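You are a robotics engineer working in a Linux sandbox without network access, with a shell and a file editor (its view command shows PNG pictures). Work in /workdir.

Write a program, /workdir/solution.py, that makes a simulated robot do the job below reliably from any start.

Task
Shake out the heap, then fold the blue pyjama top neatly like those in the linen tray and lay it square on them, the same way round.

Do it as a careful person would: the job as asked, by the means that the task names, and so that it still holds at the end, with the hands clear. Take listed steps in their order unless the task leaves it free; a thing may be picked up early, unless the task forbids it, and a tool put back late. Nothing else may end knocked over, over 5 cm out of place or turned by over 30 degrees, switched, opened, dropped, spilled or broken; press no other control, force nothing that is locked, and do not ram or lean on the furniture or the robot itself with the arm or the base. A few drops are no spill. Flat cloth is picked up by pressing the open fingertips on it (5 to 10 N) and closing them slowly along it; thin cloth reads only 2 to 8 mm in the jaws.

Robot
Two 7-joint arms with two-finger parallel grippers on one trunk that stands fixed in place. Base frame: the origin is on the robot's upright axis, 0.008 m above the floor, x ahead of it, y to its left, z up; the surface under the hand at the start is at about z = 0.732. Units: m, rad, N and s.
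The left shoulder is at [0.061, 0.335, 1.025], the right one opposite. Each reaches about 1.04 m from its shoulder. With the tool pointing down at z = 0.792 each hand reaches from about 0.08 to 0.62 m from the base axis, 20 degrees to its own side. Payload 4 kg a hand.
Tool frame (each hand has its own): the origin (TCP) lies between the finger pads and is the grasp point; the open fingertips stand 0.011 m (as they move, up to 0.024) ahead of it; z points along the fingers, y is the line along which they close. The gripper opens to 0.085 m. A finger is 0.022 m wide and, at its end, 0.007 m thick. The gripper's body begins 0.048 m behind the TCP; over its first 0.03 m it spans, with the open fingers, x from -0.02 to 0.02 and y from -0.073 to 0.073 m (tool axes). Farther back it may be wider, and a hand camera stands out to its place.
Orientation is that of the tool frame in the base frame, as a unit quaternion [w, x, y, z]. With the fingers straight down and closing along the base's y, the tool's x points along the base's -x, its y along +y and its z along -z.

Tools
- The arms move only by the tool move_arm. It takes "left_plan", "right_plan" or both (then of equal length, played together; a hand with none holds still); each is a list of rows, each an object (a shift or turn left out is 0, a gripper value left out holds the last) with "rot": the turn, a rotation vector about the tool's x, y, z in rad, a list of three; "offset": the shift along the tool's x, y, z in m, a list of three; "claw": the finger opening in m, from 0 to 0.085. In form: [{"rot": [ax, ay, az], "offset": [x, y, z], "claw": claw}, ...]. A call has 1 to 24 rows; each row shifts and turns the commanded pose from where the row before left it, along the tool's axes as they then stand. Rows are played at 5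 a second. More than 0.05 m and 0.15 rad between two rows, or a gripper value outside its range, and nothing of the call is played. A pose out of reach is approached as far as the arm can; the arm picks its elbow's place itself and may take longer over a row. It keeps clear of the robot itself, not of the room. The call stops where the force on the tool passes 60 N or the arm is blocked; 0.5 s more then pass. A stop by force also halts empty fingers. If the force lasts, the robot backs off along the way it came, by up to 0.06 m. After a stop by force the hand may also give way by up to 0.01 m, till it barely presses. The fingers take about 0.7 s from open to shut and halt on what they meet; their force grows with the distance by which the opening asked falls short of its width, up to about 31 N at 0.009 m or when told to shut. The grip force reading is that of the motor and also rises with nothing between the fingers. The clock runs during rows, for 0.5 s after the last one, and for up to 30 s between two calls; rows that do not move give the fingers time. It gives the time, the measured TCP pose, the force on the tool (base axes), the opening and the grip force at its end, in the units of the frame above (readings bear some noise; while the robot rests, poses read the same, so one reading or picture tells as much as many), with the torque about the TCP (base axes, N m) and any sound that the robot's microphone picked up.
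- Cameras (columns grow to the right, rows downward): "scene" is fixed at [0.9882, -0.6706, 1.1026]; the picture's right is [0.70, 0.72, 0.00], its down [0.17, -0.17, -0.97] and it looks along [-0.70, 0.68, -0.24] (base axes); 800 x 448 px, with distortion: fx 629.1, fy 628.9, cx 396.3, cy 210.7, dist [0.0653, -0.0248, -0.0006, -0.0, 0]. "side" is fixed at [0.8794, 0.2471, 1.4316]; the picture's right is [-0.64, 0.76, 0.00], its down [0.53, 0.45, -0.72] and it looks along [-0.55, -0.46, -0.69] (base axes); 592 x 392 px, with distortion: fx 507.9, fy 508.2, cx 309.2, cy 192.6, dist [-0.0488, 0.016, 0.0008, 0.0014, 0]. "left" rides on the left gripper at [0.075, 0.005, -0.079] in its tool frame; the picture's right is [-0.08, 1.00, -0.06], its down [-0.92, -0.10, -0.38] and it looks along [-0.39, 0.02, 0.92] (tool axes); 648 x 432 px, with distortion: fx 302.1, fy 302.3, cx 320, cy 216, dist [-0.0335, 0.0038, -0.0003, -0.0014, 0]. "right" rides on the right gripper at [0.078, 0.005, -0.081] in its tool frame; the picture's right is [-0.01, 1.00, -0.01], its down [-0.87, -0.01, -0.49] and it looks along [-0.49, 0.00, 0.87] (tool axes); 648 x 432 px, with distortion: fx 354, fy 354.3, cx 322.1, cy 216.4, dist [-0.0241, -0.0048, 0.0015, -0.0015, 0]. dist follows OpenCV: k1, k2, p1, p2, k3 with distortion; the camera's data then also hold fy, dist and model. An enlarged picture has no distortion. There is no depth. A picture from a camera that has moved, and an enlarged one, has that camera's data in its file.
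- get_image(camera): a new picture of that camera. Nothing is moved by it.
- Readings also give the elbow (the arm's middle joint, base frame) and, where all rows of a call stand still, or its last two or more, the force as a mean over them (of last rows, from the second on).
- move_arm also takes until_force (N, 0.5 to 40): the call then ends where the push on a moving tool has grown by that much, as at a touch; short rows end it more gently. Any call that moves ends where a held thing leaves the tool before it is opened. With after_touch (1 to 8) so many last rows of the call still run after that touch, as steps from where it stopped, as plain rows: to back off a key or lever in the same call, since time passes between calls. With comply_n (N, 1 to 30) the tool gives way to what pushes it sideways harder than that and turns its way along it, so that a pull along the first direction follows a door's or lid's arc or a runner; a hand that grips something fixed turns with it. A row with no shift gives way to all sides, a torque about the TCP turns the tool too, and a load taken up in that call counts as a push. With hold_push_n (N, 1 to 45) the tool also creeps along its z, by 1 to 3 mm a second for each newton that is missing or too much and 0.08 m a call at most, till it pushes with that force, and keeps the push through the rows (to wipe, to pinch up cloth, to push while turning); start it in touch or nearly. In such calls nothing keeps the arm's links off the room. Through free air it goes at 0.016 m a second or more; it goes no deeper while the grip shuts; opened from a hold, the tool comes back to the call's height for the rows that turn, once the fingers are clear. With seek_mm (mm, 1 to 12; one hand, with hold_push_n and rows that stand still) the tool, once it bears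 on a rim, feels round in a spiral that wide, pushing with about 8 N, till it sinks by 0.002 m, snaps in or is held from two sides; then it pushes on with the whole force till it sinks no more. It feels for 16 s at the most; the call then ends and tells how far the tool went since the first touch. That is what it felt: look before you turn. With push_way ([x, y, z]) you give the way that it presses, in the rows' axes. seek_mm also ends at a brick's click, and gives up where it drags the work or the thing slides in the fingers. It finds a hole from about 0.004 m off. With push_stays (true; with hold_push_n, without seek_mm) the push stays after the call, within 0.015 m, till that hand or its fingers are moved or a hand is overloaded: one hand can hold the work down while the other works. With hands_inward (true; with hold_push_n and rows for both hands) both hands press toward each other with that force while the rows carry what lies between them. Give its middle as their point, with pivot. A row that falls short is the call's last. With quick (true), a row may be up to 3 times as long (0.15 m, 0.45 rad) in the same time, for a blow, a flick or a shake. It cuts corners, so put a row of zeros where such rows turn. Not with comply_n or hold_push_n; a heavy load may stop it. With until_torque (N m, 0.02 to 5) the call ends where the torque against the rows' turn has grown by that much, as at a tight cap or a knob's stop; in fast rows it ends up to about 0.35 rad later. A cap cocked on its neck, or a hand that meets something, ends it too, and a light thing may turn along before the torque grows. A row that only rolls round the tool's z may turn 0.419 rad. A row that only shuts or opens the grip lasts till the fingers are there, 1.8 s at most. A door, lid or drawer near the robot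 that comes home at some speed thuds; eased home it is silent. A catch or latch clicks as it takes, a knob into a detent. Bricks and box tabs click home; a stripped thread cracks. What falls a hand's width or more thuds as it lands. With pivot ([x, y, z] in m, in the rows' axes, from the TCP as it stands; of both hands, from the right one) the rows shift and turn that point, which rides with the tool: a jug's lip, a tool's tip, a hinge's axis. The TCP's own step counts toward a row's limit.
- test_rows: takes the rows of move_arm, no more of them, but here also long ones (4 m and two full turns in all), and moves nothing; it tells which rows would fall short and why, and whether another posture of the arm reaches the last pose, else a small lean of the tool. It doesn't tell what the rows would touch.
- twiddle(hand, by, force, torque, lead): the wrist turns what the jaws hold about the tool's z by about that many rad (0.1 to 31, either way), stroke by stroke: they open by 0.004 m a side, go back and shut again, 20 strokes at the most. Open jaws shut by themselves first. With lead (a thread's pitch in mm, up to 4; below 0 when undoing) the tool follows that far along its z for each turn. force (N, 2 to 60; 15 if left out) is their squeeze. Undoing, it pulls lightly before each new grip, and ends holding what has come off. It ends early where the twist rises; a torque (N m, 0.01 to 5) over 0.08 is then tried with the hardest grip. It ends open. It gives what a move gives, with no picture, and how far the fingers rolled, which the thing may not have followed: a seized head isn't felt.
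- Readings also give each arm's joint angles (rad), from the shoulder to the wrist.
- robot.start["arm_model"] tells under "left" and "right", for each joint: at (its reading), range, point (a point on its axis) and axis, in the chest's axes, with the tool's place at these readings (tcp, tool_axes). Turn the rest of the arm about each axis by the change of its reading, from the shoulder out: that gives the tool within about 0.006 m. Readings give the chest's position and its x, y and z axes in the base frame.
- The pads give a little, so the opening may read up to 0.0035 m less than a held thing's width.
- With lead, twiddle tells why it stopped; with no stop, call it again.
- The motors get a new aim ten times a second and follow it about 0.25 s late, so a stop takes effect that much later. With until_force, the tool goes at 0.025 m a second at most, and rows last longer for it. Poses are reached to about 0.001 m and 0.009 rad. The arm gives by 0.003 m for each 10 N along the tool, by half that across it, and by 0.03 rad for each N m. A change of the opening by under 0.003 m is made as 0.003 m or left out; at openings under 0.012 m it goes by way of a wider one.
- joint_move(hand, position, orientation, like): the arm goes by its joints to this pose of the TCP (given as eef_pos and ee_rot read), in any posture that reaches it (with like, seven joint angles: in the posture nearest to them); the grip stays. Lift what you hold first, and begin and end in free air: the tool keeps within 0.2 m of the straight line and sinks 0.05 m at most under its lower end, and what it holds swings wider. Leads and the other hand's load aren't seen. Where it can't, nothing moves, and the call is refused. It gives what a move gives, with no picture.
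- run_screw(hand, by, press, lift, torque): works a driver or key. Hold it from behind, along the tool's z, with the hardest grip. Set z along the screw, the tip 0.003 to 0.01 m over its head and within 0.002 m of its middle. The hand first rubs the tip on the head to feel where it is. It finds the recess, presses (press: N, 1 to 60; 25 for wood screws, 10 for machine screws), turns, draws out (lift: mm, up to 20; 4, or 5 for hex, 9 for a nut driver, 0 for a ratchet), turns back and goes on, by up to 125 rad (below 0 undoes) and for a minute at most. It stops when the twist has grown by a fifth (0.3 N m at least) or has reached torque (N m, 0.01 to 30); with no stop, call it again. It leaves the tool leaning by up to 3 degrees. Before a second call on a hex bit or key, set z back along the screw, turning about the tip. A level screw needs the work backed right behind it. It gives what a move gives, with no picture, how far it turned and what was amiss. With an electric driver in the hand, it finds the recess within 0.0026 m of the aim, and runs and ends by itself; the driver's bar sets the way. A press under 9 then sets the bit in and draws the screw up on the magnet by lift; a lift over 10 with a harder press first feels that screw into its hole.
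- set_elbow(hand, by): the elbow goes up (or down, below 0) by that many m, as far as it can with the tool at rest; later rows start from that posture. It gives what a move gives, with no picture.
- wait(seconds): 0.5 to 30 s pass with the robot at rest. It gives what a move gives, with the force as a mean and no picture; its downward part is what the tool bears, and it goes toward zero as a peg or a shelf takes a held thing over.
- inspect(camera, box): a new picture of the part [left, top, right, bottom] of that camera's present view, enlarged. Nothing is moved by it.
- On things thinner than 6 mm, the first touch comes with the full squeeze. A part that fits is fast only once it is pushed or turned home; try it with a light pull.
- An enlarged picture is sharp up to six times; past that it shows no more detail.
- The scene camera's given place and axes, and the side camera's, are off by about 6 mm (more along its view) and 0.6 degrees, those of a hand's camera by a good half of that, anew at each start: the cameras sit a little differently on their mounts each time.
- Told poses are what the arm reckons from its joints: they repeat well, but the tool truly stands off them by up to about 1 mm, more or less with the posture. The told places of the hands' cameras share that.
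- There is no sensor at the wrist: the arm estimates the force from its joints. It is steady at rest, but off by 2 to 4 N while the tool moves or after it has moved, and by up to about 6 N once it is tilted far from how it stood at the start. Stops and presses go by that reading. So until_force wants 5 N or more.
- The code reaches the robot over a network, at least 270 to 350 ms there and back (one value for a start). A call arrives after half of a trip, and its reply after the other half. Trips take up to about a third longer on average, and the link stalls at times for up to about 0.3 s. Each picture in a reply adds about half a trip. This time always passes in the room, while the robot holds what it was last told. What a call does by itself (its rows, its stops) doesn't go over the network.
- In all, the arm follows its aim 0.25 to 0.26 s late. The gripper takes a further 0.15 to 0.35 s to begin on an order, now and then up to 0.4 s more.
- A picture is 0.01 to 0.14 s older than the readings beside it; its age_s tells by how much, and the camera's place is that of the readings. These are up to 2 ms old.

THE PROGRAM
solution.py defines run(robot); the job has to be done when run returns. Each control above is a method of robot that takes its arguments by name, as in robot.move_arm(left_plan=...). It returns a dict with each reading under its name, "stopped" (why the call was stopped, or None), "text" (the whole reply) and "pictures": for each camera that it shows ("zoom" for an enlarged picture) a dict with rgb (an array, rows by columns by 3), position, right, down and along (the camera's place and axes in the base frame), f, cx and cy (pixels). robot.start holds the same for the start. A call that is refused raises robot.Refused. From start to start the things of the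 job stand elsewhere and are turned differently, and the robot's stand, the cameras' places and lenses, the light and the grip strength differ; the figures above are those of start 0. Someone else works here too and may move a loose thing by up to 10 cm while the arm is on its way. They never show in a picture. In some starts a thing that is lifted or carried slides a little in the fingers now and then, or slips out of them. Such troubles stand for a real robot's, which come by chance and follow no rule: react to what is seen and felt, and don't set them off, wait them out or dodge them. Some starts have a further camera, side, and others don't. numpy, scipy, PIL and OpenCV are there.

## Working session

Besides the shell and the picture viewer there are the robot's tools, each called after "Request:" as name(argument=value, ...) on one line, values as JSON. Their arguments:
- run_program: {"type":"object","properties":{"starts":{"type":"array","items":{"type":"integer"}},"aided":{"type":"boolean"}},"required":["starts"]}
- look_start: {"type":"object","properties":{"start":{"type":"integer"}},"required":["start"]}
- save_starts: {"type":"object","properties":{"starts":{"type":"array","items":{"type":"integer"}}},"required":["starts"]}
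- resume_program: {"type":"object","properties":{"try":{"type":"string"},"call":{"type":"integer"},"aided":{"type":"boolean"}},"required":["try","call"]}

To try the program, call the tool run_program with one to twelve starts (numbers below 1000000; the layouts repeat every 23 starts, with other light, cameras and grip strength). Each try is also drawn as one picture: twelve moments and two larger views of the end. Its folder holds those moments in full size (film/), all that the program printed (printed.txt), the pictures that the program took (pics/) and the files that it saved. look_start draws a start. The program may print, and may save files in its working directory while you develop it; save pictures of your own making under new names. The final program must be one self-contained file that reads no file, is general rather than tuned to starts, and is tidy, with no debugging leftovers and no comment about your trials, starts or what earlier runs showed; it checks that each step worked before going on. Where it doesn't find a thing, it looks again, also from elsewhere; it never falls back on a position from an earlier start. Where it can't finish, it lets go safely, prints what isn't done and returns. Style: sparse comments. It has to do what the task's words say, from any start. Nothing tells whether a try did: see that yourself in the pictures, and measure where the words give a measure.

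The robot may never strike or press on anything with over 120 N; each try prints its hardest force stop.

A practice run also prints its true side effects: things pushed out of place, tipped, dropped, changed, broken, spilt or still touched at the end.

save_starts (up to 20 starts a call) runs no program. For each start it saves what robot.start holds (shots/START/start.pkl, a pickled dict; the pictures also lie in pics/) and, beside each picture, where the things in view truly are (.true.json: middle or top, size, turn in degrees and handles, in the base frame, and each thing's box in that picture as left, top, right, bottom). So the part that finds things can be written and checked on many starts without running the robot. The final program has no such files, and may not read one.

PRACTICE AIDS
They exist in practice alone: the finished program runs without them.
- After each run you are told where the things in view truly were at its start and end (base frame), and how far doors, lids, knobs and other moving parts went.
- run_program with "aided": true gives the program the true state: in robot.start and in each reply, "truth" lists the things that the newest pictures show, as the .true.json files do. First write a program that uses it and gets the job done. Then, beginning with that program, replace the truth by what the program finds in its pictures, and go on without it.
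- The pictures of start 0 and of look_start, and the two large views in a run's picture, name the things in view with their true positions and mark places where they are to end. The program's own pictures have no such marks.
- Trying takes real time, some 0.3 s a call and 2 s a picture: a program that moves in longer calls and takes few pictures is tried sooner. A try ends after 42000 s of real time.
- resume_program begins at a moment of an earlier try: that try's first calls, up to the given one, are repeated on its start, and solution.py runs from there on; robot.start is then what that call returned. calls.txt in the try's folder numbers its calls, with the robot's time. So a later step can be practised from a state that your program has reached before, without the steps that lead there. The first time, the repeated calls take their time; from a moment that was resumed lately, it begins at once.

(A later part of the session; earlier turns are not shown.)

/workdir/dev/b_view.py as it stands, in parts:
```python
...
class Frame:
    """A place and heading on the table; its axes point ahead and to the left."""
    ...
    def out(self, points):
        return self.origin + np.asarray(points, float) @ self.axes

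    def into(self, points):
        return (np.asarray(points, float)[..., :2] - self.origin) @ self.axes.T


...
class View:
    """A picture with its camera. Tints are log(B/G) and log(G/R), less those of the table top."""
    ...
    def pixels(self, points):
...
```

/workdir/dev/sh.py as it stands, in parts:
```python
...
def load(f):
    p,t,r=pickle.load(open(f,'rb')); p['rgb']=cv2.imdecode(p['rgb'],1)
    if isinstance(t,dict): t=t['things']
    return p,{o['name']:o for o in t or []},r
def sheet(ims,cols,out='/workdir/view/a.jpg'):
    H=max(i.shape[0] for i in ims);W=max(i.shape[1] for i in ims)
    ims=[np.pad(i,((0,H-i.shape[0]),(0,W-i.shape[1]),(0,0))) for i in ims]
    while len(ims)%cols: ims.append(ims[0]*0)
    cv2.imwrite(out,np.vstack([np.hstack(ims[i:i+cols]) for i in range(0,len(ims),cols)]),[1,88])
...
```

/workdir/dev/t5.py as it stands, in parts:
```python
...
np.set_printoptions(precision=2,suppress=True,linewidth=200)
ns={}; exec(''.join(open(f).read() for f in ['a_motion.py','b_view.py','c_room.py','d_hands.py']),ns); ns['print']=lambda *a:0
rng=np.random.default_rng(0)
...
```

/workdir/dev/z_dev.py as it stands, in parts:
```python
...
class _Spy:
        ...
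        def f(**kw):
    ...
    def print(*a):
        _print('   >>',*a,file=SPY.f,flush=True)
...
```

```bash
cd /workdir; cat dev/d_hands.py dev/e5.py dev/z_dev.py dev/sh.py; ls runs; ls runs/006_start0
```

```text
Sight = namedtuple("Sight", "mask mark shade")
Grip = namedtuple("Grip", "place yaw")


def tips(mask, reach=0.035):
    """Corners of a silhouette, sharpest first, as (place, inward way, share of cloth round it)."""
    ring = outline(mask)
    window = disc(round(reach / CELL)).astype(np.float32)
    share = ndimage.gaussian_filter1d(sample(cv2.filter2D(mask.astype(np.float32), -1, window / window.sum()), ring), 2, mode="wrap")
    points, found = GRID[mask], []
    for i in np.argsort(share):
        if share[i] < 0.44 and share[i] <= min(share[i - 1], share[(i + 1) % len(ring)]) \
                and all(dist(ring[i], other[0]) > 0.04 for other in found):
            near = points[np.linalg.norm(points - ring[i], axis=1) < reach]
            found.append((ring[i], unit(near.mean(axis=0) - ring[i]), share[i]))
    return found


class Hands(Room):
    """What the hands do with cloth."""

    def find_lane(self, view):
        """The free part of the table: a frame on the near edge, between the tray and the wall."""
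        tray = self.pile.frame.out((self.pile.size / 2 + 0.045) * [[1, 1], [1, -1], [-1, 1], [-1, -1]])
        right = self.corner.into(tray)[:, 1].max()
        self.lane = Frame(self.corner.out([0, min(right + 0.27, -0.33)]), self.corner.head)

    def overview(self):
        return {"left": self.eye("left", at(self.lane.out([0.12, 0.13]), self.z + 0.63), -3),
                "right": self.eye("right", at(self.lane.out([0.12, -0.15]), self.z + 0.6), -3), "step": 0.12}

    def look(self, *legs):
        """The garment's silhouette on the table, its print and its shading."""
        self.go(*legs, self.overview())
        masks, marks, shades, seen = [], [], [], []
        for hand in HANDS:
            self.unwind(hand, self.pos(hand), self.rot(hand))
            view = self.view(hand)
            blue, yellow = view.blue(), view.yellow()
            labels, _ = ndimage.label(morph(yellow, cv2.MORPH_DILATE, 3))
            mark = np.isin(labels, labels[(labels > 0) & morph(morph(blue, cv2.MORPH_OPEN, 1), cv2.MORPH_DILATE, 1)])
            fingers = morph((view.light < 75) & ~blue & ~view.table(), cv2.MORPH_OPEN, 4)
            seen.append(view.from_above(~morph(fingers, cv2.MORPH_DILATE, 14) | blue, self.z + 0.006))
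            masks.append(view.from_above(blue | mark & ~view.table(), self.z + 0.006))
            marks.append(view.from_above(mark & yellow, self.z + 0.01))
            shades.append(view.from_above(view.rgb[..., 2], self.z + 0.01))
        mask = (masks[0] | masks[1]) & (masks[0] | ~seen[0]) & (masks[1] | ~seen[1])
        mask = ndimage.binary_fill_holes(largest(morph(mask, cv2.MORPH_OPEN, 2)))
        return Sight(mask, mask & (marks[0] | marks[1]), shades)

    def lean(self, hand, pos):
        """Heading and least tilt with which a hand gets to a place at ease."""
        out = pos - self.arms[hand].points[1]
        for tilt in range(0, 90, 3):
            wrist = np.array([np.hypot(*out[:2]), out[2]]) + WRIST * way(90 + tilt)
            span = np.linalg.norm(wrist)
            if span < 0.70:
                bend = np.degrees(np.arccos((FOREARM ** 2 + span ** 2 - UPPER_ARM ** 2) / (2 * FOREARM * span)))
                if heading(wrist) - bend + 90 - tilt < 100:
                    break
        return heading(out), tilt

    def carry(self, hand, place, height, yaw, tilt=0, swing=0):
        """The pose that has the fingertips at a height over a place, turned by yaw."""
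        tip = at(place, self.z + height)
        head, least = self.lean(hand, tip + TIP * UP)
        head -= SIDE[hand] * swing
        rot = aim(head, max(tilt, least + swing / 5), head - yaw)
        return To(tip - TIP * rot[:, 2], rot)

    def touch(self, place, head, tilt, height=0.0):
        """The pose with the lowest edge of both shut fingertips at a height over a place."""
        rot = aim(head, tilt)
        pos = at(place, self.z + height + 0.011 * abs(rot[2, 0])) - TIP * rot[:, 2]
        return To(pos, rot)

    def plan_pinch(self, places):
        """Easy poses for pinching at {hand: place} with any yaw, and their strain."""
        options = []
        for swing, more in ((0, 0), (25, 0), (25, 15), (50, 15), (-25, 0)):
            poses = {}
            for hand, place in places.items():
                head, tilt = self.lean(hand, at(place, self.z + 0.09))
                poses[hand] = self.touch(place, head - SIDE[hand] * swing, min(max(tilt, 10) + more, 55))
            options.append((max(self.strain(*self.approach(poses)), 0.3) + 0.01 * len(options), poses))
            if options[-1][0] < 0.4:
                break
        return min(options, key=lambda option: option[0])

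    def aside(self, hand):
        place = self.corner.out([0.12, -0.15]) if hand == "left" else [0.5, -0.4]
        return To(at(place, self.z + 0.5), aim(0, 30), OPEN)

    def approach(self, poses, gap=0.045):
        idle = {hand: self.aside(hand) for hand in HANDS if hand not in poses}
        return ({**idle, **{h: To(p.pos + 0.07 * UP, p.rot, gap) for h, p in poses.items()}, "step": 0.12},
                {**{h: To(p.pos + 0.008 * UP) for h, p in poses.items()}, "step": 0.025})

    def pinch(self, poses, gap=0.045):
        """Press the open fingertips on the cloth and close them along it. True if all hold cloth."""
        self.go(*self.approach(poses, gap))
        closing = [{hand: To(claw=claw) for hand in poses} for claw in (0.66 * gap, 0.33 * gap, 0.0)]
        if VAR % 2:
            down = unit(sum(-pose.rot[2] for pose in poses.values()))
            self.go({**{hand: To() for hand in poses}, "rows": 4}, *closing, hold_push_n=7, push_way=down.tolist())
        else:
            self.go({h: To(p.pos - 0.001 * UP) for h, p in poses.items()})
            self.go(*[{h: To(p.pos + z * UP, None, c) for h, p in poses.items()} for z, c in zip(np.linspace(-0.0005, 0.002, 6), np.linspace(gap * .8, 0, 6))],
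                    {**{h: To(p.pos + 0.004 * UP) for h, p in poses.items()}, "rows": 3})
        return all(self.width(hand) > HELD for hand in poses)

    def yaw(self, hand):
        rot = self.rot(hand)
        level = turn(unit(np.cross(rot[:, 2], -UP)) * np.arccos(np.clip(-rot[2, 2], -1, 1))) @ rot
        return heading(level[:, 0])

    def shake(self, poses):
        ahead = at(self.lane.axes[0], 0)
        swings = [-0.07 * ahead - 0.05 * UP, 0 * UP] * 2
        return [{**{h: To(p.pos + swing) for h, p in poses.items()}, "step": 0.14} for swing in swings for _ in range(2)]

    def let_go(self, poses):
        """Legs that open the hands at their poses and draw them off the cloth."""
        return ({h: To(claw=0.04) for h in poses},
                {h: To(p.pos - 0.04 * p.rot[:, 2] + 0.04 * UP) for h, p in poses.items()})

    def trail(self, hand):
        """Lift the garment with one hand, shake it and draw it out across the table."""
        side, yaw = SIDE[hand], self.yaw(hand)
        start, end = ([0.36, -0.2], [0.12, 0.2]) if hand == "left" else ([0.38, 0.1], [0.08, -0.2])
        stop = lambda part, height: self.carry(hand, self.lane.out(np.add(start, part * np.subtract(end, start))), height, yaw, 15)
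        top = {hand: stop(0, 0.58)}
        self.go({hand: self.carry(hand, self.pos(hand), 0.3, yaw, 15), "step": 0.07}, {**top, "step": 0.07}, *self.shake(top))
        self.go({hand: stop(0.1, 0.36)}, {hand: stop(0.7, 0.08)}, {hand: stop(1, 0.02)})
        return self.let_go({hand: stop(1, 0.02)})

    def spread(self):
        """Lift the garment with both hands, pull it taut, shake it and lay it out."""
        line = self.pos("left") - self.pos("right")
        span = np.linalg.norm(line[:2])
        swing = np.interp(span, [0.15, 0.35], [25, 0])
        twist = wrap(self.lane.head + 90 - heading(line))
        yaws = {hand: np.clip(self.yaw(hand) + twist, *sorted((-25 * SIDE[hand], 50 * SIDE[hand]))) for hand in HANDS}

        def both(ahead, height, span, tilt=15):
            return {h: self.carry(h, self.lane.out([ahead, SIDE[h] * span / 2 - max(0, span / 2 - 0.2)]), height, yaws[h], tilt, swing) for h in HANDS}

        mid = (self.pos("left") + self.pos("right"))[:2] / 2
        legs = [{**{h: self.carry(h, self.pos(h), 0.15, self.yaw(h), 15, swing) for h in HANDS}, "step": 0.07}]
        for part in (0.33, 0.66, 1):
            centre = mid + part * (self.lane.out([0.25, -max(0, span / 2 - 0.2)]) - mid)
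            legs.append({**{h: self.carry(h, centre + SIDE[h] * span / 2 * way(heading(line) + part * twist), 0.15 + part * 0.35,
                                          self.yaw(h) + part * (yaws[h] - self.yaw(h)), 30, swing) for h in HANDS}, "step": 0.07})
        self.go(*legs)
        self.go({**{h: To(p.pos) for h, p in both(0.25, 0.5, 0.52, 30).items()}, "step": 0.02}, until_force=5)
        self.call("get_image", camera="left"); self.call("get_image", camera="scene")
        span = dist(*[self.pos(h) + TIP * self.rot(h)[:, 2] for h in HANDS]) - 0.015
        print("span", span)
        top = both(0.25, 0.5, span - 0.02, 30)
        if VAR // 2 % 2:
            end = both(0.44, 0.02, span)
            self.go(top, *self.shake(top), {**both(-0.04, 0.42, span), "step": 0.07}, {**both(-0.06, 0.07, span, 0), "step": 0.07})
            self.go(both(0.05, 0.04, span, 0), end)
        else:
            end = both(0.06, 0.02, span)
            self.go(top, *self.shake(top), {**both(0.48, 0.45, span), "step": 0.07})
            self.go(both(0.44, 0.3, span), both(0.2, 0.07, span), end)
        return self.let_go(end)

def run(robot):
    global VAR
    f=robot.start['pictures']['left']['f']
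    VAR=int(np.argmin(np.abs(np.array([302.1,283.0,306.9,358.2,329.8,314.5,338.2,304.2,305.5,280.0,363.5,327.7])-f)))
    b=Hands(robot)
    views=b.survey(); b.find_pile(views.values()); b.clear_tub(views['left']); b.find_lane(None)
    import pickle; pickle.dump(dict(z=b.z,tints=b.tints,lane=(b.lane.origin,b.lane.head)),open('room.pkl','wb'))
    s=b.look()
    def T():
        o=robot.things['blue pyjama top']; print('truth',o['own_corners'],o['neck'],o['lies_open']); return o
    def ext(d):
        ts=tips(s.mask); t=max(ts,key=lambda t:t[0]@d-0.1*t[2]); return t[0]+0.02*t[1]
    def one(p,hands=HANDS):
        c,poses=min((b.plan_pinch({h:p}) for h in hands),key=lambda o:o[0])
        h=list(poses)[0]
        if not b.pinch(poses): print('MISS'); return b.let_go(poses)
        return b.trail(h)
    def two(p,q):
        if b.lane.into(p)[1]<b.lane.into(q)[1]: p,q=q,p
        c,poses=b.plan_pinch({'left':p,'right':q})
        if c>=1: c,poses=b.plan_pinch({'left':q,'right':p})
        if not b.pinch(poses): print('MISS'); return b.let_go(poses)
        return b.spread()
    L=lambda u,v: np.array([u,v])@b.lane.axes
    T(); t=tips(s.mask)[0]
    s=b.look(*one(t[0]+0.02*t[1],['right'])); T()
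    if VAR<8:
        s=b.look(*one(ext(L(.7,.7)),['left'])); T()
        s=b.look(*two(ext(L(-.5,.86)),ext(L(.5,-.86)))); T()
    else:
        s=b.look(*two(ext(L(.7,.7)),ext(L(-.7,-.7)))); T()
    g=-1 if VAR//2%2 else 1
    a=ext(L(g,0)); e=max([ext(L(-.6*g,.8)),ext(L(-.6*g,-.8))],key=lambda e:dist(a,e))
    s=b.look(*two(a,e)); o=T()
    if VAR>=8:
        C=np.array(o['own_corners'])[2:,:2]; c=np.array(o['centre'][:2])
        s=b.look(*two(*[p+0.015*unit(c-p) for p in C])); T()


import time as _time, pickle as _pickle
np.set_printoptions(precision=3,suppress=True,linewidth=250)
class _Spy:
    def __init__(s,robot):
        s.r=robot; s.Refused=robot.Refused; s.start=dict(robot.start); s.n=0; s.t0=_time.time(); s.things={}; s.f=open('log.txt','w')
        s.note(robot.start)
    def note(s,r):
        t=r.get('truth')
        if isinstance(t,dict): t=t.get('things')
        for o in t or []: s.things[o['name']]=o
    def __getattr__(s,name):
        def f(**kw):
            r=getattr(s.r,name)(**kw); s.n+=1; s.note(r)
            line=f"#{s.n} [{_time.time()-s.t0:.0f}s] t={r.get('time')} {name} "+' '.join(f'{k}={len(v) if k.endswith("plan") else v}' for k,v in kw.items() if k not in('like','orientation','position'))
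            for c,p in r.get('pictures',{}).items():
                q=dict(p); q['rgb']=cv2.imencode('.png',p['rgb'])[1]
                _pickle.dump((q,r.get('truth'),{k:v for k,v in r.items() if k not in('pictures','truth','text')}),open(f'shot_{s.n:03d}_{kw.get("camera",c)}.pkl','wb'))
            if name not in('get_image','inspect','test_rows'):
                for h in HANDS:
                    if h+'_plan' in kw or kw.get('hand')==h or name=='wait':
                        line+=f" | {h[0].upper()} {np.array(r[h+'_eef_pos'])} F{np.array(r[h+'_contact_force'])} w{r[h+'_width']*1000:.1f} ey{r[h+'_elbow'][1]:.2f} q{np.round(r[h+'_joint angles'],1)}"
                for l in r['text'].split('\n'):
                    if not l.startswith(('left_','right_','time','chest','left joints allow','right joints allow','truth','stops so')): line+='\n      !! '+l[:200]
            s.f.write(line+'\n'); s.f.flush()
            return r
        return f
_run=run
_print=print
def run(robot):
    global print, SPY
    SPY=_Spy(robot)
    def print(*a):
        _print('   >>',*a,file=SPY.f,flush=True)
    try: _run(SPY)
    except Exception:
        import traceback; print(traceback.format_exc()); _print(traceback.format_exc()[-400:])
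    _print('real',round(_time.time()-SPY.t0))
import sys,glob,pickle,cv2,numpy as np,os
def load(f):
    p,t,r=pickle.load(open(f,'rb')); p['rgb']=cv2.imdecode(p['rgb'],1)
    if isinstance(t,dict): t=t['things']
    return p,{o['name']:o for o in t or []},r
def sheet(ims,cols,out='/workdir/view/a.jpg'):
    H=max(i.shape[0] for i in ims);W=max(i.shape[1] for i in ims)
    ims=[np.pad(i,((0,H-i.shape[0]),(0,W-i.shape[1]),(0,0))) for i in ims]
    while len(ims)%cols: ims.append(ims[0]*0)
    cv2.imwrite(out,np.vstack([np.hstack(ims[i:i+cols]) for i in range(0,len(ims),cols)]),[1,88])
if __name__=='__main__':
    cols=int(sys.argv[1]);w=int(sys.argv[2]);ims=[]
    for f in sys.argv[3:]:
        im=load(f)[0]['rgb'][:,:,::-1] if f.endswith('pkl') else cv2.imread(f)
        im=cv2.resize(im,(w,w*im.shape[0]//im.shape[1]),interpolation=cv2.INTER_AREA)
        cv2.putText(im,f.split('start')[-1].replace('shot_','')[:-4],(3,14),0,.5,(0,0,255),1)
        ims.append(im)
    sheet(ims,cols)
002_start0
003_start0
003_start13
003_start2
003_start9
004_start0
004_start1
004_start10
004_start13
004_start2
004_start3
004_start4
004_start5
004_start6
004_start7
004_start8
004_start9
005_start0
005_start13
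005_start5
005_start9
006_start0
006_start1
006_start10
006_start11
006_start2
006_start3
006_start4
006_start5
006_start6
006_start7
006_start8
006_start9
calls.txt
film
film.png
log.txt
pics
printed.txt
room.pkl
shot_001_left.pkl
shot_002_right.pkl
shot_005_left.pkl
shot_006_right.pkl
shot_010_left.pkl
shot_012_right.pkl
shot_014_right.pkl
shot_016_left.pkl
shot_023_left.pkl
shot_024_right.pkl
shot_031_left.pkl
shot_032_right.pkl
shot_039_left.pkl
shot_041_right.pkl
shot_047_left.pkl
shot_048_scene.pkl
shot_052_left.pkl
shot_053_right.pkl
shot_059_left.pkl
shot_060_scene.pkl
shot_064_left.pkl
shot_065_right.pkl
solution.py
```

```bash
cd /workdir; sed -n '25,200p' runs/006_start8/log.txt | cut -c1-260; python3 - <<'E'
import sys; sys.path.insert(0,'dev')
from sh import *
p,t,r=load('runs/006_start8/shot_024_right.pkl')
import json; print(json.dumps(t['blue pyjama top']))
print(t.keys())
E
```

```text
#22 [73s] t=64.6 move_arm left_plan=5 right_plan=5 quick=True | L [0.495 0.168 1.25 ] F[-1.3  1.4  0.2] w85.1 ey0.31 q[ 0.8  0.1  0.3  1.2  0.2  1.4 -0.4] | R [ 0.47  -0.107  1.224] F[0.9 0.3 0.1] w85.1 ey-0.30 q[ 0.4  0.2 -0.3  1.1  0.3  1.5 -0.7]
#23 [74s] t=None get_image camera=left
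#24 [76s] t=67.3 joint_move hand=right | R [ 0.47  -0.107  1.223] F[-0.7  0.4 -0.6] w85.1 ey-0.29 q[ 0.7  0.2  0.1  1.2  0.2  1.5 -0.6]
#25 [78s] t=None get_image camera=right
   >> truth [[0.616, 0.003, 0.732], [0.6, -0.072, 0.756], [0.555, 0.029, 0.732], [0.681, -0.171, 0.732]] [0.513, -0.033, 0.732] 0.21
#26 [90s] t=70.5 move_arm left_plan=7 right_plan=7 quick=True | L [0.54  0.303 1.231] F[ 0.3  2.5 -1.6] w85.1 ey0.33 q[ 0.5  0.   0.5  1.4  0.   1.2 -0.1] | R [ 0.675 -0.159  0.764] F[ 0.6 -0.7  0.2] w45.2 ey-0.24 q[ 0.3  0.9  0.   1.3 -0.   0.7  0. ]
#27 [109s] t=71.6 move_arm right_plan=1 | R [ 0.676 -0.159  0.756] F[ 0.5 -0.9  1.8] w45.2 ey-0.24 q[ 0.3  1.   0.   1.3 -0.   0.7  0. ]
#28 [229s] t=76.5 move_arm right_plan=9 | R [ 0.676 -0.159  0.759] F[-1.4 -0.9 -0.1] w2.7 ey-0.24 q[ 0.3  1.   0.   1.3 -0.   0.7  0. ]
#29 [357s] t=82.1 move_arm right_plan=19 quick=True | R [0.77  0.114 1.317] F[-0.9  0.2 -3.1] w2.7 ey-0.21 q[ 0.6  0.6  0.1  0.9 -0.1  0.4 -0.2]
#30 [444s] t=86.2 move_arm right_plan=16 | R [ 0.468 -0.159  0.773] F[-0.6  0.5  0.9] w2.7 ey-0.24 q[ 0.4  0.6  0.   2.1 -0.   0.1 -0.1]
#31 [484s] t=90.3 move_arm left_plan=7 right_plan=7 quick=True | L [0.495 0.169 1.253] F[-0.6  1.7 -0.9] w85.1 ey0.31 q[ 0.7  0.1  0.3  1.2  0.2  1.4 -0.4] | R [ 0.473 -0.106  1.224] F[-0.3  0.2 -1.3] w85.1 ey-0.28 q[ 0.7  0.2  0.1  1.1  0.2  1.5 -0.6]
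#32 [486s] t=None get_image camera=left
#33 [487s] t=None get_image camera=right
   >> truth [[0.694, 0.024, 0.75], [0.78, 0.14, 0.735], [0.801, 0.061, 0.732], [0.472, -0.165, 0.741]] [0.575, 0.026, 0.738] 0.35
#34 [498s] t=94.5 move_arm left_plan=8 right_plan=8 quick=True | L [0.762 0.127 0.763] F[-0.5  1.1  0.6] w45.2 ey0.21 q[ 0.3  1.2  0.2  0.8 -0.2  1.   0.1] | R [ 0.466 -0.158  0.764] F[-0.1 -0.7 -0.8] w45.2 ey-0.24 q[ 0.4  0.7  0.   2.1 -0.1  0.2  0.1]
#35 [519s] t=95.5 move_arm left_plan=1 right_plan=1 | L [0.764 0.123 0.757] F[-1.8  1.8  2.4] w45.6 ey0.20 q[ 0.3  1.2  0.2  0.8 -0.2  1.   0.1] | R [ 0.467 -0.161  0.755] F[ 0.  -0.9 -0.3] w45.2 ey-0.23 q[ 0.4  0.7  0.   2.1 -0.   0.2  0.1]
#36 [624s] t=99.6 move_arm left_plan=9 right_plan=9 | L [0.762 0.121 0.76 ] F[-1.  -0.1  3.1] w5.3 ey0.20 q[ 0.3  1.2  0.2  0.8 -0.2  1.   0.1] | R [ 0.467 -0.16   0.76 ] F[-1.1 -0.6 -0.2] w4.9 ey-0.23 q[ 0.4  0.7  0.   2.1 -0.   0.2  0.1]
#37 [730s] t=103.4 move_arm left_plan=9 right_plan=9 quick=True | L [0.655 0.237 1.249] F[ 0.3  1.3 -0.6] w4.9 ey0.28 q[ 0.4  0.4  0.4  0.9 -0.2  1.4 -0.5] | R [ 0.63  -0.176  1.25 ] F[-0.4  1.  -0.5] w4.9 ey-0.30 q[ 0.3  0.3  0.1  0.9 -0.   1.4  0.2]
#38 [821s] t=107.6 move_arm left_plan=6 right_plan=6 until_force=5 | L [0.655 0.23  1.25 ] F[-1.1 -3.6  0.6] w4.9 ey0.28 q[ 0.4  0.4  0.4  0.9 -0.2  1.4 -0.5] | R [ 0.626 -0.244  1.25 ] F[-0.3  4.9 -1. ] w4.9 ey-0.32 q[ 0.1  0.3  0.1  1.  -0.1  1.4  0.4]
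      !! stopped in row 5 (right hand): the force on the tool changed by as much as was asked; the commanded pose now lies on the row's line, as far along as the tool got
#39 [830s] t=None get_image camera=left
#40 [843s] t=None get_image camera=scene
   >> span 0.45445972029342663
#41 [967s] t=113.2 move_arm left_plan=13 right_plan=13 quick=True | L [0.878 0.226 1.198] F[-1.5 -2.3  1.4] w4.9 ey0.27 q[ 0.3  0.7  0.3  0.8 -0.4  0.7 -0.4] | R [ 0.851 -0.239  1.198] F[ 0.   3.9 -0.4] w4.9 ey-0.30 q[ 0.1  0.6  0.   0.9 -0.1  0.7  0.4]
#42 [1061s] t=117.1 move_arm left_plan=15 right_plan=15 | L [0.471 0.249 0.772] F[-1.5 -1.9 -0.4] w4.9 ey0.28 q[ 0.2  0.6  0.   2.2 -0.4  0.  -0.2] | R [ 0.444 -0.212  0.773] F[-0.2  1.7  0.4] w4.9 ey-0.26 q[ 0.3  0.6  0.   2.3 -0.1  0.   0.2]
#43 [1108s] t=120.7 move_arm left_plan=7 right_plan=7 quick=True | L [0.499 0.171 1.253] F[-1.   1.6  0.3] w85.1 ey0.30 q[ 0.8  0.1  0.3  1.2  0.1  1.5 -0.4] | R [ 0.47  -0.108  1.224] F[-0.2 -0.5 -0.7] w85.1 ey-0.29 q[ 0.7  0.2  0.1  1.2  0.2  1.5 -0.6]
#44 [1109s] t=None get_image camera=left
#45 [1110s] t=None get_image camera=right
   >> truth [[0.593, 0.058, 0.74], [0.448, 0.235, 0.741], [0.724, 0.11, 0.733], [0.448, -0.22, 0.753]] [0.64, -0.131, 0.733] 0.6
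#46 [1134s] t=125.5 move_arm left_plan=7 right_plan=7 quick=True | L [0.698 0.111 0.763] F[-0.1  1.3  0.4] w45.2 ey0.18 q[ 0.4  1.   0.2  1.1 -0.3  0.8  0.2] | R [ 0.445 -0.217  0.765] F[-1.1 -0.2 -1.4] w45.2 ey-0.26 q[ 0.3  0.6  0.   2.2 -0.1  0.2  0.2]
#47 [1153s] t=126.5 move_arm left_plan=1 right_plan=1 | L [0.7   0.111 0.755] F[-0.5  0.4  2.3] w45.6 ey0.19 q[ 0.4  1.   0.2  1.1 -0.3  0.8  0.2] | R [ 0.446 -0.218  0.759] F[-3.6 -2.6 10.5] w47.1 ey-0.26 q[ 0.3  0.6  0.   2.2 -0.1  0.1  0.2]
#48 [1246s] t=130.2 move_arm left_plan=9 right_plan=9 | L [0.7   0.111 0.759] F[-1.2  1.5 -2.3] w3.0 ey0.18 q[ 0.4  1.   0.2  1.1 -0.3  0.8  0.2] | R [ 0.451 -0.223  0.763] F[  0.5 -15.4  15.7] w10.3 ey-0.26 q[ 0.3  0.6  0.1  2.2 -0.2  0.1  0.1]
#49 [1340s] t=133.8 move_arm left_plan=9 right_plan=9 quick=True | L [0.654 0.236 1.25 ] F[-1.5  1.4 -1.5] w3.0 ey0.28 q[ 0.4  0.4  0.4  0.9 -0.2  1.4 -0.3] | R [ 0.633 -0.18   1.24 ] F[-0.7  0.1 -2.4] w4.6 ey-0.30 q[ 0.3  0.3  0.1  0.9 -0.1  1.3  0.2]
#50 [1432s] t=137.6 move_arm left_plan=6 right_plan=6 until_force=5 | L [0.655 0.23  1.25 ] F[-1.6 -3.  -0.8] w3.0 ey0.28 q[ 0.4  0.4  0.4  0.9 -0.2  1.4 -0.3] | R [ 0.627 -0.235  1.248] F[-0.2  5.  -1.5] w4.6 ey-0.32 q[ 0.1  0.3  0.1  1.  -0.1  1.4  0.4]
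      !! stopped in row 4 (left hand): the force on the tool changed by as much as was asked; the commanded pose now lies on the row's line, as far along as the tool got
#51 [1440s] t=None get_image camera=left
#52 [1455s] t=None get_image camera=scene
   >> span 0.44508385462632927
#53 [1563s] t=143.3 move_arm left_plan=13 right_plan=13 quick=True | L [0.877 0.225 1.197] F[-1.4  0.2  0.3] w3.0 ey0.26 q[ 0.3  0.7  0.4  0.8 -0.4  0.7 -0.2] | R [ 0.851 -0.23   1.193] F[-1.2  2.7 -0.9] w4.6 ey-0.30 q[ 0.2  0.6  0.1  0.9 -0.1  0.8  0.3]
#54 [1664s] t=147.2 move_arm left_plan=15 right_plan=15 | L [0.471 0.247 0.771] F[-1.6 -2.   0.6] w3.0 ey0.28 q[ 0.2  0.6  0.   2.2 -0.5  0.1  0. ] | R [ 0.443 -0.205  0.774] F[0.6 1.5 0.1] w4.2 ey-0.26 q[ 0.3  0.6  0.   2.3 -0.1  0.   0.2]
#55 [1711s] t=150.9 move_arm left_plan=7 right_plan=7 quick=True | L [0.496 0.167 1.253] F[ 0.2  2.1 -1.5] w85.1 ey0.30 q[ 0.8  0.1  0.4  1.2  0.2  1.5 -0.4] | R [ 0.471 -0.108  1.224] F[ 1.   0.2 -1.7] w85.1 ey-0.29 q[ 0.7  0.2  0.2  1.2  0.2  1.5 -0.6]
#56 [1712s] t=None get_image camera=left
#57 [1713s] t=None get_image camera=right
   >> truth [[0.682, -0.136, 0.736], [0.726, 0.131, 0.735], [0.498, 0.262, 0.742], [0.46, -0.183, 0.752]] [0.534, 0.02, 0.737] 0.64
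#58 [1724s] t=154.8 move_arm left_plan=7 right_plan=7 quick=True | L [0.495 0.247 0.763] F[-1.   1.5 -0.6] w45.2 ey0.26 q[ 0.3  0.7  0.2  2.1 -0.4  0.3  0.4] | R [ 0.461 -0.172  0.763] F[0.5 0.  1.2] w45.2 ey-0.23 q[ 0.4  0.7  0.   2.1 -0.1  0.2  0.1]
#59 [1748s] t=155.9 move_arm left_plan=1 right_plan=1 | L [0.497 0.248 0.756] F[-2.   0.6  2.1] w45.6 ey0.26 q[ 0.3  0.7  0.2  2.1 -0.4  0.3  0.4] | R [ 0.461 -0.17   0.758] F[-1.   0.1  6.1] w45.6 ey-0.23 q[ 0.4  0.7  0.   2.1 -0.1  0.2  0.1]
#60 [1983s] t=164.5 move_arm left_plan=9 right_plan=9 | L [0.495 0.248 0.759] F[-0.5 -0.3  0. ] w2.7 ey0.26 q[ 0.3  0.7  0.2  2.1 -0.4  0.3  0.4] | R [ 0.463 -0.169  0.76 ] F[-0.9  4.   5.3] w8.0 ey-0.23 q[ 0.4  0.7  0.   2.1 -0.1  0.2  0.1]
#61 [2076s] t=168.2 move_arm left_plan=9 right_plan=9 quick=True | L [0.653 0.233 1.251] F[-0.9  0.1 -1.8] w2.7 ey0.27 q[ 0.4  0.4  0.5  0.9 -0.3  1.4  0.2] | R [ 0.628 -0.187  1.248] F[-0.1 -0.3 -0.2] w4.2 ey-0.29 q[ 0.4  0.3  0.2  1.  -0.1  1.3  0.2]
#62 [2160s] t=171.2 move_arm left_plan=6 right_plan=6 until_force=5 | L [0.654 0.23  1.252] F[-0.9 -2.6 -0.9] w2.7 ey0.27 q[ 0.4  0.4  0.5  0.9 -0.3  1.4  0.2] | R [ 0.626 -0.229  1.25 ] F[-0.1  5.  -0.5] w4.2 ey-0.30 q[ 0.3  0.3  0.2  1.  -0.1  1.3  0.3]
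      !! stopped in row 4 (right hand): the force on the tool changed by as much as was asked; the commanded pose now lies on the row's line, as far along as the tool got
#63 [2172s] t=None get_image camera=left
#64 [2189s] t=None get_image camera=scene
   >> span 0.43974253924507295
#65 [2311s] t=176.9 move_arm left_plan=13 right_plan=13 quick=True | L [0.876 0.223 1.195] F[-0.4  1.1  0.6] w2.7 ey0.26 q[ 0.3  0.7  0.4  0.8 -0.4  0.7  0.3] | R [ 0.851 -0.223  1.196] F[0.  1.6 0.4] w4.2 ey-0.29 q[ 0.2  0.6  0.1  0.9 -0.2  0.8  0.4]
#66 [2404s] t=180.8 move_arm left_plan=15 right_plan=15 | L [0.47  0.247 0.772] F[-1.3 -0.8 -0.4] w2.7 ey0.28 q[ 0.2  0.6  0.1  2.2 -0.5  0.1  0.5] | R [ 0.445 -0.198  0.772] F[-0.3  1.8 -0.1] w4.2 ey-0.26 q[ 0.3  0.6  0.   2.3 -0.2  0.   0.3]
#67 [2449s] t=184.2 move_arm left_plan=7 right_plan=7 quick=True | L [0.498 0.171 1.252] F[0.4 2.  0.9] w85.1 ey0.30 q[ 0.9  0.1  0.5  1.2  0.1  1.5 -0.4] | R [ 0.47  -0.109  1.224] F[-0.9  0.7 -0.3] w85.1 ey-0.28 q[ 0.9  0.2  0.3  1.2  0.1  1.5 -0.5]
#68 [2451s] t=186.5 joint_move hand=left | L [0.498 0.17  1.252] F[-1.2  0.8 -0.4] w85.1 ey0.31 q[ 0.6  0.1  0.2  1.2  0.2  1.5 -0.4]
#69 [2452s] t=None get_image camera=left
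#70 [2453s] t=None get_image camera=right
   >> truth [[0.697, -0.132, 0.741], [0.737, 0.155, 0.74], [0.471, 0.251, 0.745], [0.446, -0.194, 0.745]] [0.523, 0.032, 0.737] 0.67Traceback (most recent call last):
  File "<stdin>", line 3, in <module>
  File "/workdir/dev/sh.py", line 3, in load
    p,t,r=pickle.load(open(f,'rb')); p['rgb']=cv2.imdecode(p['rgb'],1)
                      ~~~~^^^^^^^^
FileNotFoundError: [Errno 2] No such file or directory: 'runs/006_start8/shot_024_right.pkl'
```

```bash
cd /workdir/dev; cat > ortho.py <<'E'
import sys,glob,pickle,re,os
sys.path.insert(0,'/workdir/dev')
from sh import *
ns={}
exec(''.join(open('/workdir/dev/'+f).read() for f in('a_motion.py','b_view.py')),ns)
globals().update({k:v for k,v in ns.items() if not k.startswith('__')})
def looks(run):
    fs=sorted(glob.glob(run+'/shot_*.pkl')); room=pickle.load(open(run+'/room.pkl','rb')); lane=Frame(*room['lane']); out=[]
    for a,b in zip(fs,fs[1:]):
        if a.endswith('left.pkl') and b.endswith('right.pkl'):
            p=pickle.load(open(a,'rb'))[0]
            if abs(p['position'][2]-room['z']-0.63)<0.005 and abs(lane.into(p['position'])[0]-0.12)<0.005: out.append((a,b))
    return room,lane,out
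def ortho(f,room,lane,res=0.0025,u=(-0.1,0.62),v=(-0.42,0.38),mark=True):
    p,t,r=load(f); V=View(p)
    U,W=np.meshgrid(np.arange(u[1],u[0],-res),np.arange(v[1],v[0],-res),indexing='ij')
    P=lane.out(np.stack([U,W],-1)); px=V.pixels(np.dstack([P,np.full(U.shape,room['z']+0.01)])).astype(np.float32)
    im=cv2.remap(p['rgb'][:,:,::-1].copy(),px,None,cv2.INTER_LINEAR)
    o=t.get('blue pyjama top')
    if o and mark:
        def pt(c):
            a=lane.into(np.array(c)); return int((v[1]-a[1])/res),int((u[1]-a[0])/res)
        for c,col in zip(o['own_corners'],[(0,0,255),(0,128,255),(0,160,0),(0,255,0)]): cv2.circle(im,pt(c),3,col,-1)
        cv2.circle(im,pt(o['neck']),3,(255,0,255),-1)
        cv2.putText(im,'%s %s'%(f.split('start')[-1].replace('/shot_',' ')[:-9],o['lies_open']),(3,14),0,.45,(0,0,255),1)
    return im
if __name__=='__main__':
    ims=[]; n=int(sys.argv[1])
    for run in sys.argv[2:]:
        room,lane,L=looks(run)
        row=[ortho(a,room,lane) for a,b in L[-n:]]
        ims+=row+[row[0]*0]*(n-len(row))
    sheet(ims,n if n>3 else 2*n)
E
python3 ortho.py 3 ../runs/006_start{0,1,2,3,4,5,6,7}
```

```text
(no output)
```

View /workdir/view/a.jpg

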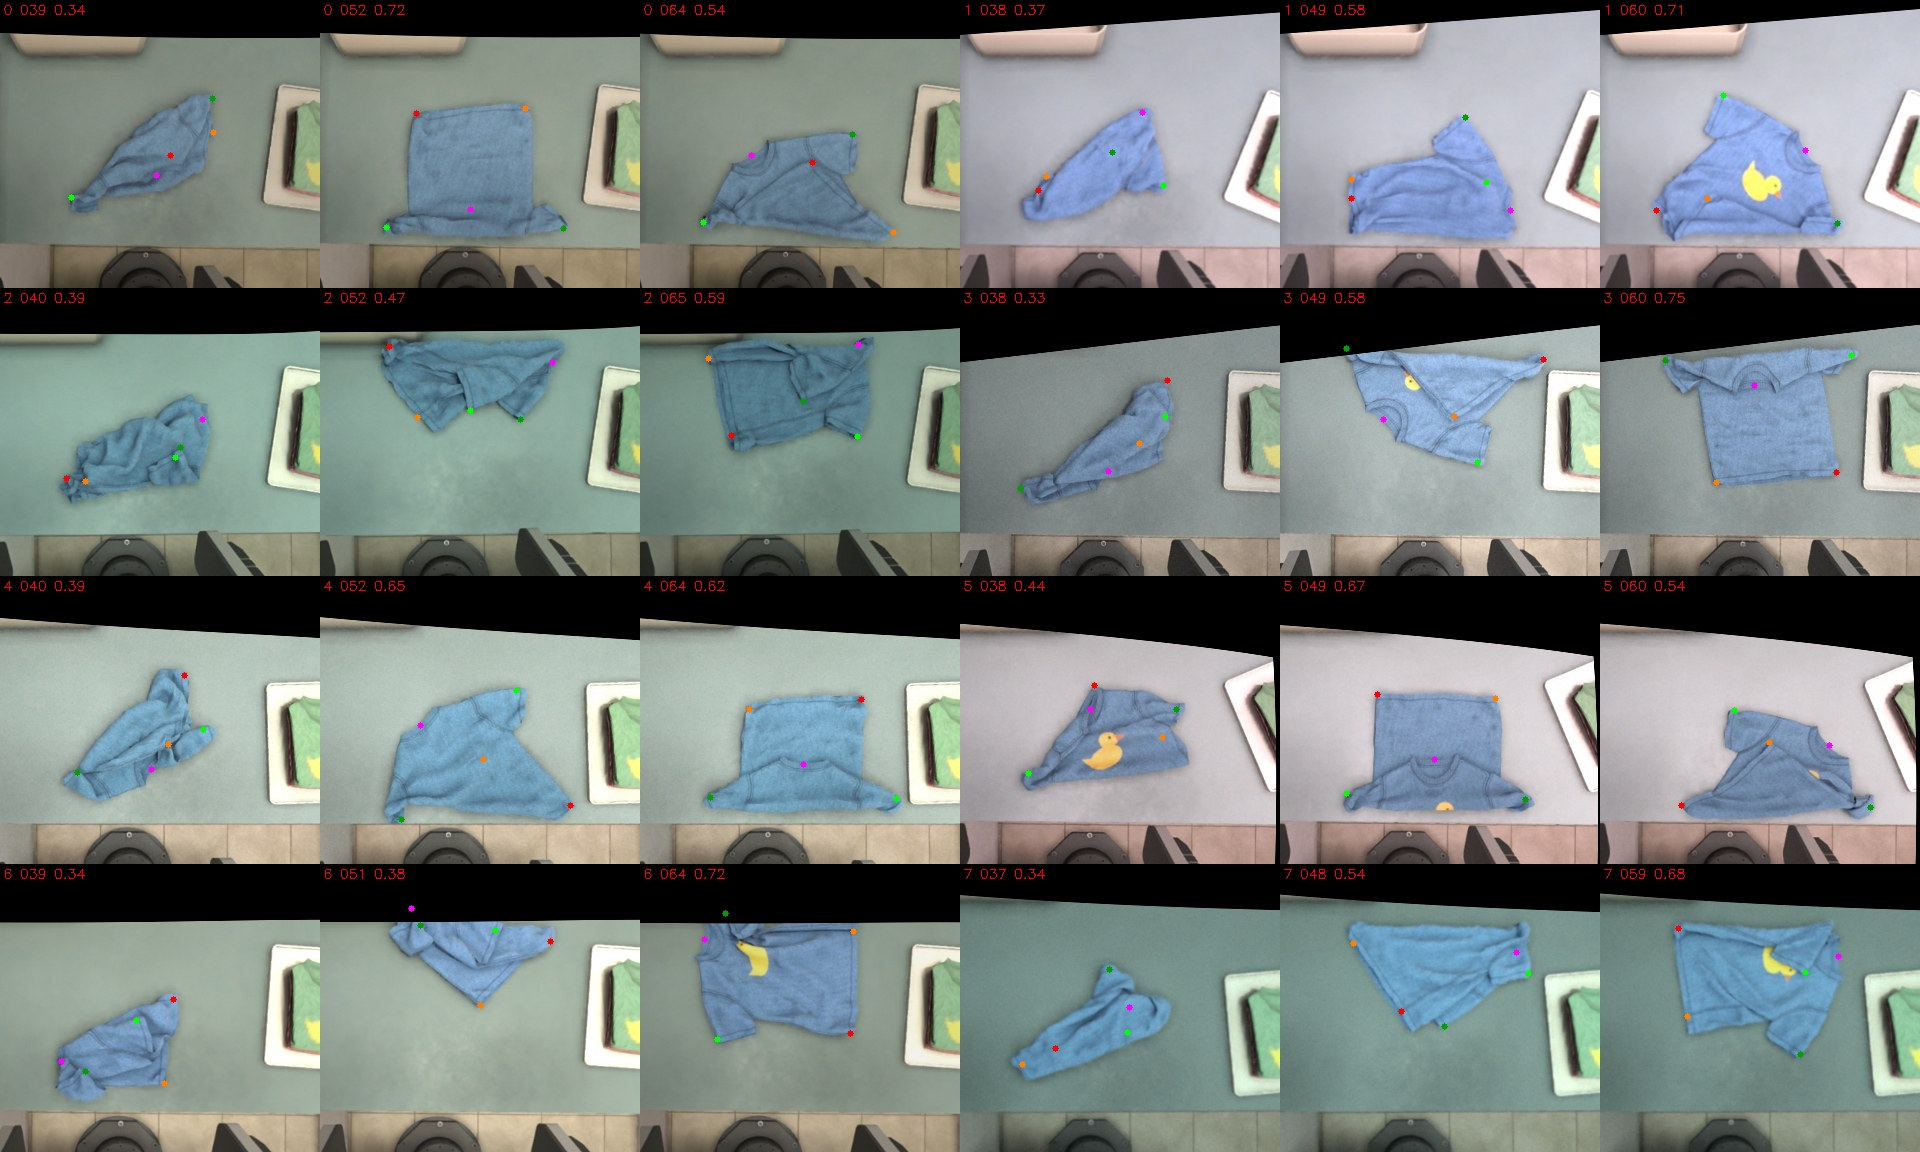

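```bash
cd /workdir/dev; python3 ortho.py 5 ../runs/006_start{8,9,10,11}; python3 - <<'E'
from sh import *
p,t,r=load('../runs/006_start8/shot_069_left.pkl')
import json; print(json.dumps(t['blue pyjama top']))
print(t.keys())
E
```

```text
{"name": "blue pyjama top", "centre": [0.527, 0.023, 0.737], "corners": [[0.737, 0.155, 0.74], [0.447, 0.254, 0.745], [0.417, -0.193, 0.746], [0.695, -0.143, 0.747]], "top_z": 0.762, "own_corners": [[0.697, -0.132, 0.741], [0.737, 0.155, 0.74], [0.471, 0.251, 0.745], [0.446, -0.194, 0.745]], "lies_open": 0.67, "neck": [0.523, 0.032, 0.737]}
dict_keys(['blue pyjama top'])
```

View /workdir/view/a.jpg

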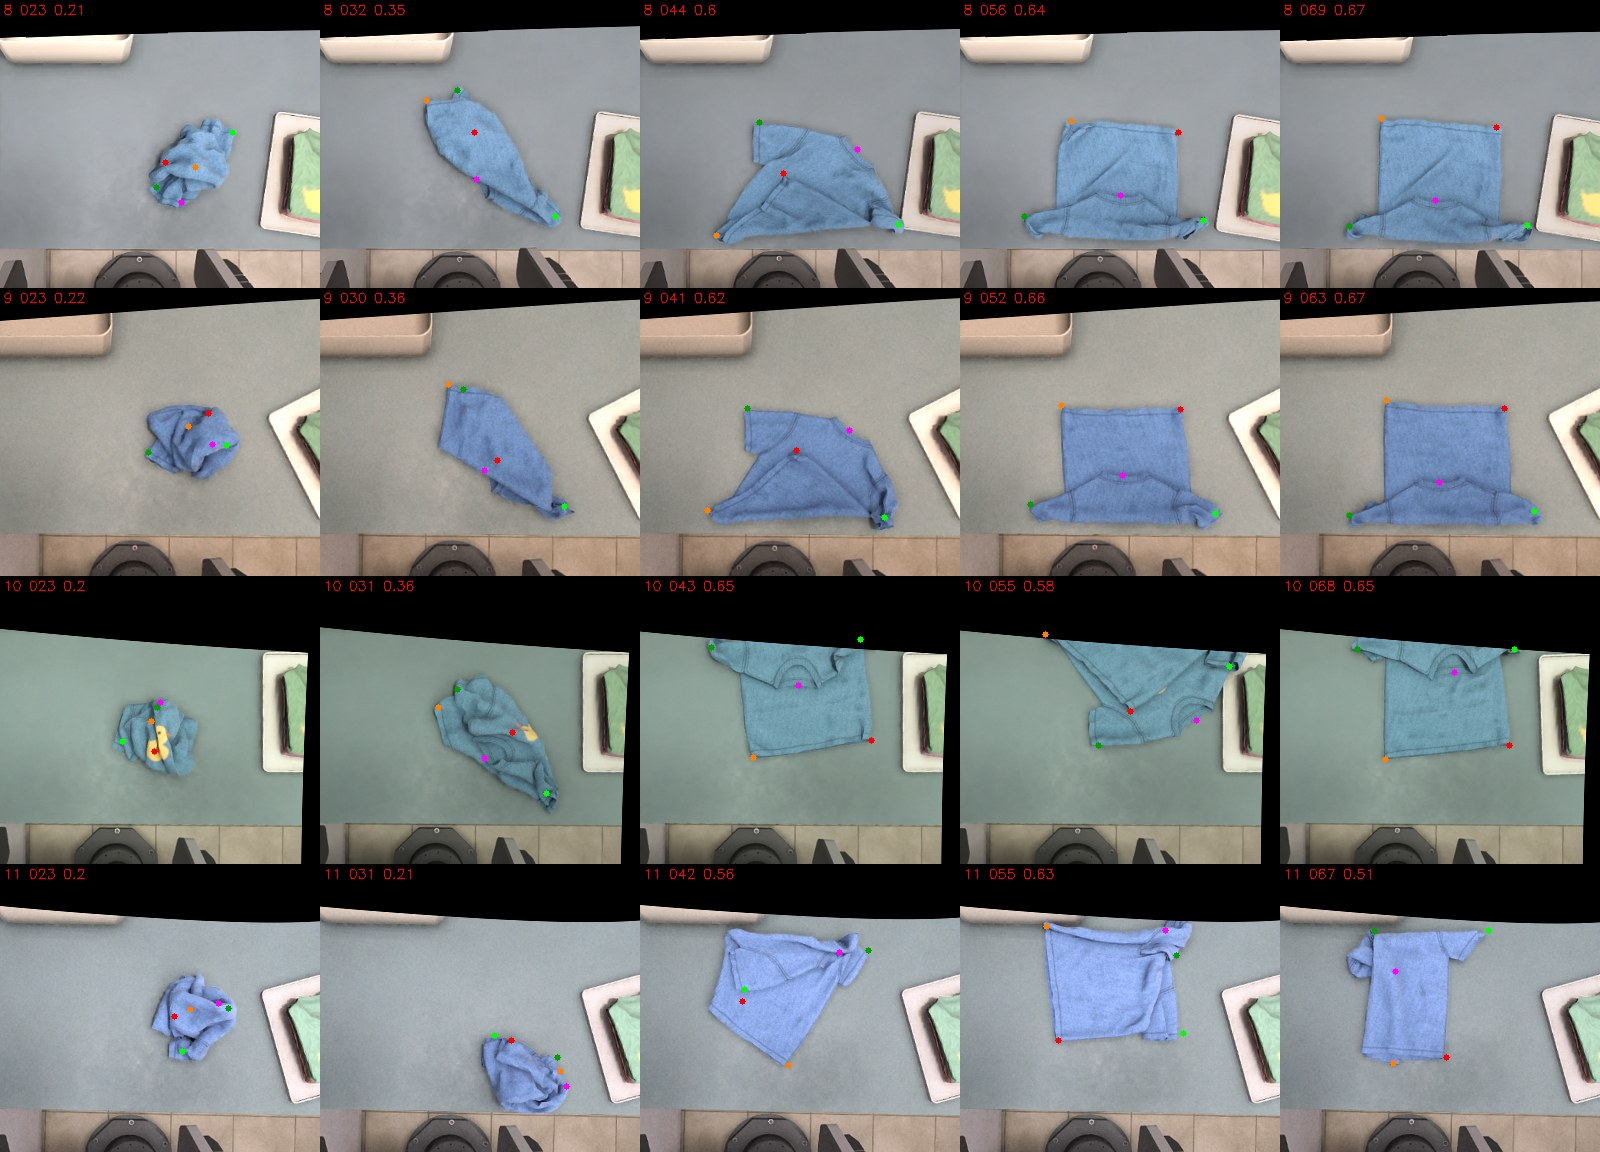

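```bash
cd /workdir; cat > solution.py <<'E'
import time,os
def run(robot):
    print('begin',time.time()%10000, [k for k in robot.start if not k.startswith(('left','right'))])
    robot.wait(seconds=20)
    print('end',time.time()%10000)
E
head -12 runs/006_start9/calls.txt | cut -c1-150; tail -5 runs/006_start9/calls.txt | cut -c1-150
```

```text
1 0.2 s get_image
2 0.7 s get_image
3 8.5 s joint_move
4 17.6 s joint_move
5 17.9 s get_image
6 18.6 s get_image
7 21.5 s move_arm
8 25.6 s move_arm
9 27.8 s move_arm
10 28.2 s get_image
11 31.5 s move_arm
12 31.8 s get_image
60 174.8 s move_arm
61 178.8 s move_arm
62 182.4 s move_arm
63 182.8 s get_image
64 183.4 s get_image
```

Request:
resume_program(try="006_start9", call=3, aided=true)

```text
start 9: the program ran to its end; ended at 29 s after 1 calls; force stops 0; side effects: none; picture: runs/007_start9/film.png
truly, at the start (base frame, m): blue pyjama top middle [0.631, -0.132, 0.771], its own corners (two of the hem, then the upper outer ends) [[0.7, -0.181, 0.74], [0.673, -0.129, 0.739], [0.619, -0.02, 0.739], [0.614, -0.217, 0.739]], the middle of its top edge [0.621, -0.182, 0.74], 22% lying open; folded green pyjama top middle [0.584, -0.491, 0.774], turned -68.0 degrees; folded pink pyjama top middle [0.585, -0.503, 0.753], turned -71.0 degrees; linen tray middle [0.584, -0.496, 0.743], turned -69.0 degrees
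truly, at the end (base frame, m): blue pyjama top middle [0.631, -0.132, 0.771], its own corners (two of the hem, then the upper outer ends) [[0.7, -0.181, 0.74], [0.673, -0.129, 0.739], [0.619, -0.02, 0.739], [0.614, -0.217, 0.739]], the middle of its top edge [0.621, -0.182, 0.74], 22% lying open
begin 5532.77920460701 ['stopped', 'text', 'time', 'chest position', 'chest axes', 'truth', 'pictures', 'arm_model']
end 5545.850318908691
```

Request:
resume_program(try="006_start8", call=3, aided=true)

```text
start 8: the program ran to its end; ended at 31 s after 1 calls; force stops 0; side effects: none; picture: runs/008_start8/film.png
truly, at the start (base frame, m): blue pyjama top middle [0.607, -0.061, 0.758], its own corners (two of the hem, then the upper outer ends) [[0.616, 0.003, 0.732], [0.6, -0.072, 0.756], [0.555, 0.029, 0.732], [0.681, -0.171, 0.732]], the middle of its top edge [0.513, -0.033, 0.732], 21% lying open; folded green pyjama top middle [0.563, -0.381, 0.767], turned -101.0 degrees; folded pink pyjama top middle [0.559, -0.395, 0.746], turned -103.0 degrees; linen tray middle [0.561, -0.385, 0.736], turned -102.0 degrees; wash tub middle [0.806, 0.237, 0.776], turned -106.0 degrees
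truly, at the end (base frame, m): blue pyjama top middle [0.607, -0.061, 0.758], its own corners (two of the hem, then the upper outer ends) [[0.616, 0.003, 0.732], [0.6, -0.072, 0.756], [0.555, 0.029, 0.732], [0.681, -0.171, 0.732]], the middle of its top edge [0.513, -0.033, 0.732], 21% lying open; wash tub middle [0.806, 0.237, 0.776], turned -106.0 degrees
begin 5619.953360080719 ['stopped', 'text', 'time', 'chest position', 'chest axes', 'truth', 'pictures', 'arm_model']
end 5632.683691263199
```

```bash
cd /workdir/dev; python3 - <<'E'
from ortho import *
ims=[]
for run,i in (('9',2),('9',4),('1',4),('8',2),('4',3),('5',3)):
    room,lane,L=looks('../runs/006_start'+run)
    im=ortho(L[i][0],room,lane,res=0.001,u=(-0.02,0.42),v=(-0.3,0.3))
    for k in range(0,600,50):
        for j in range(20,440,50): cv2.circle(im,(k,j),1,(255,255,255),-1)
    ims.append(im)
sheet(ims,3)
E
```

```text
(no output)
```

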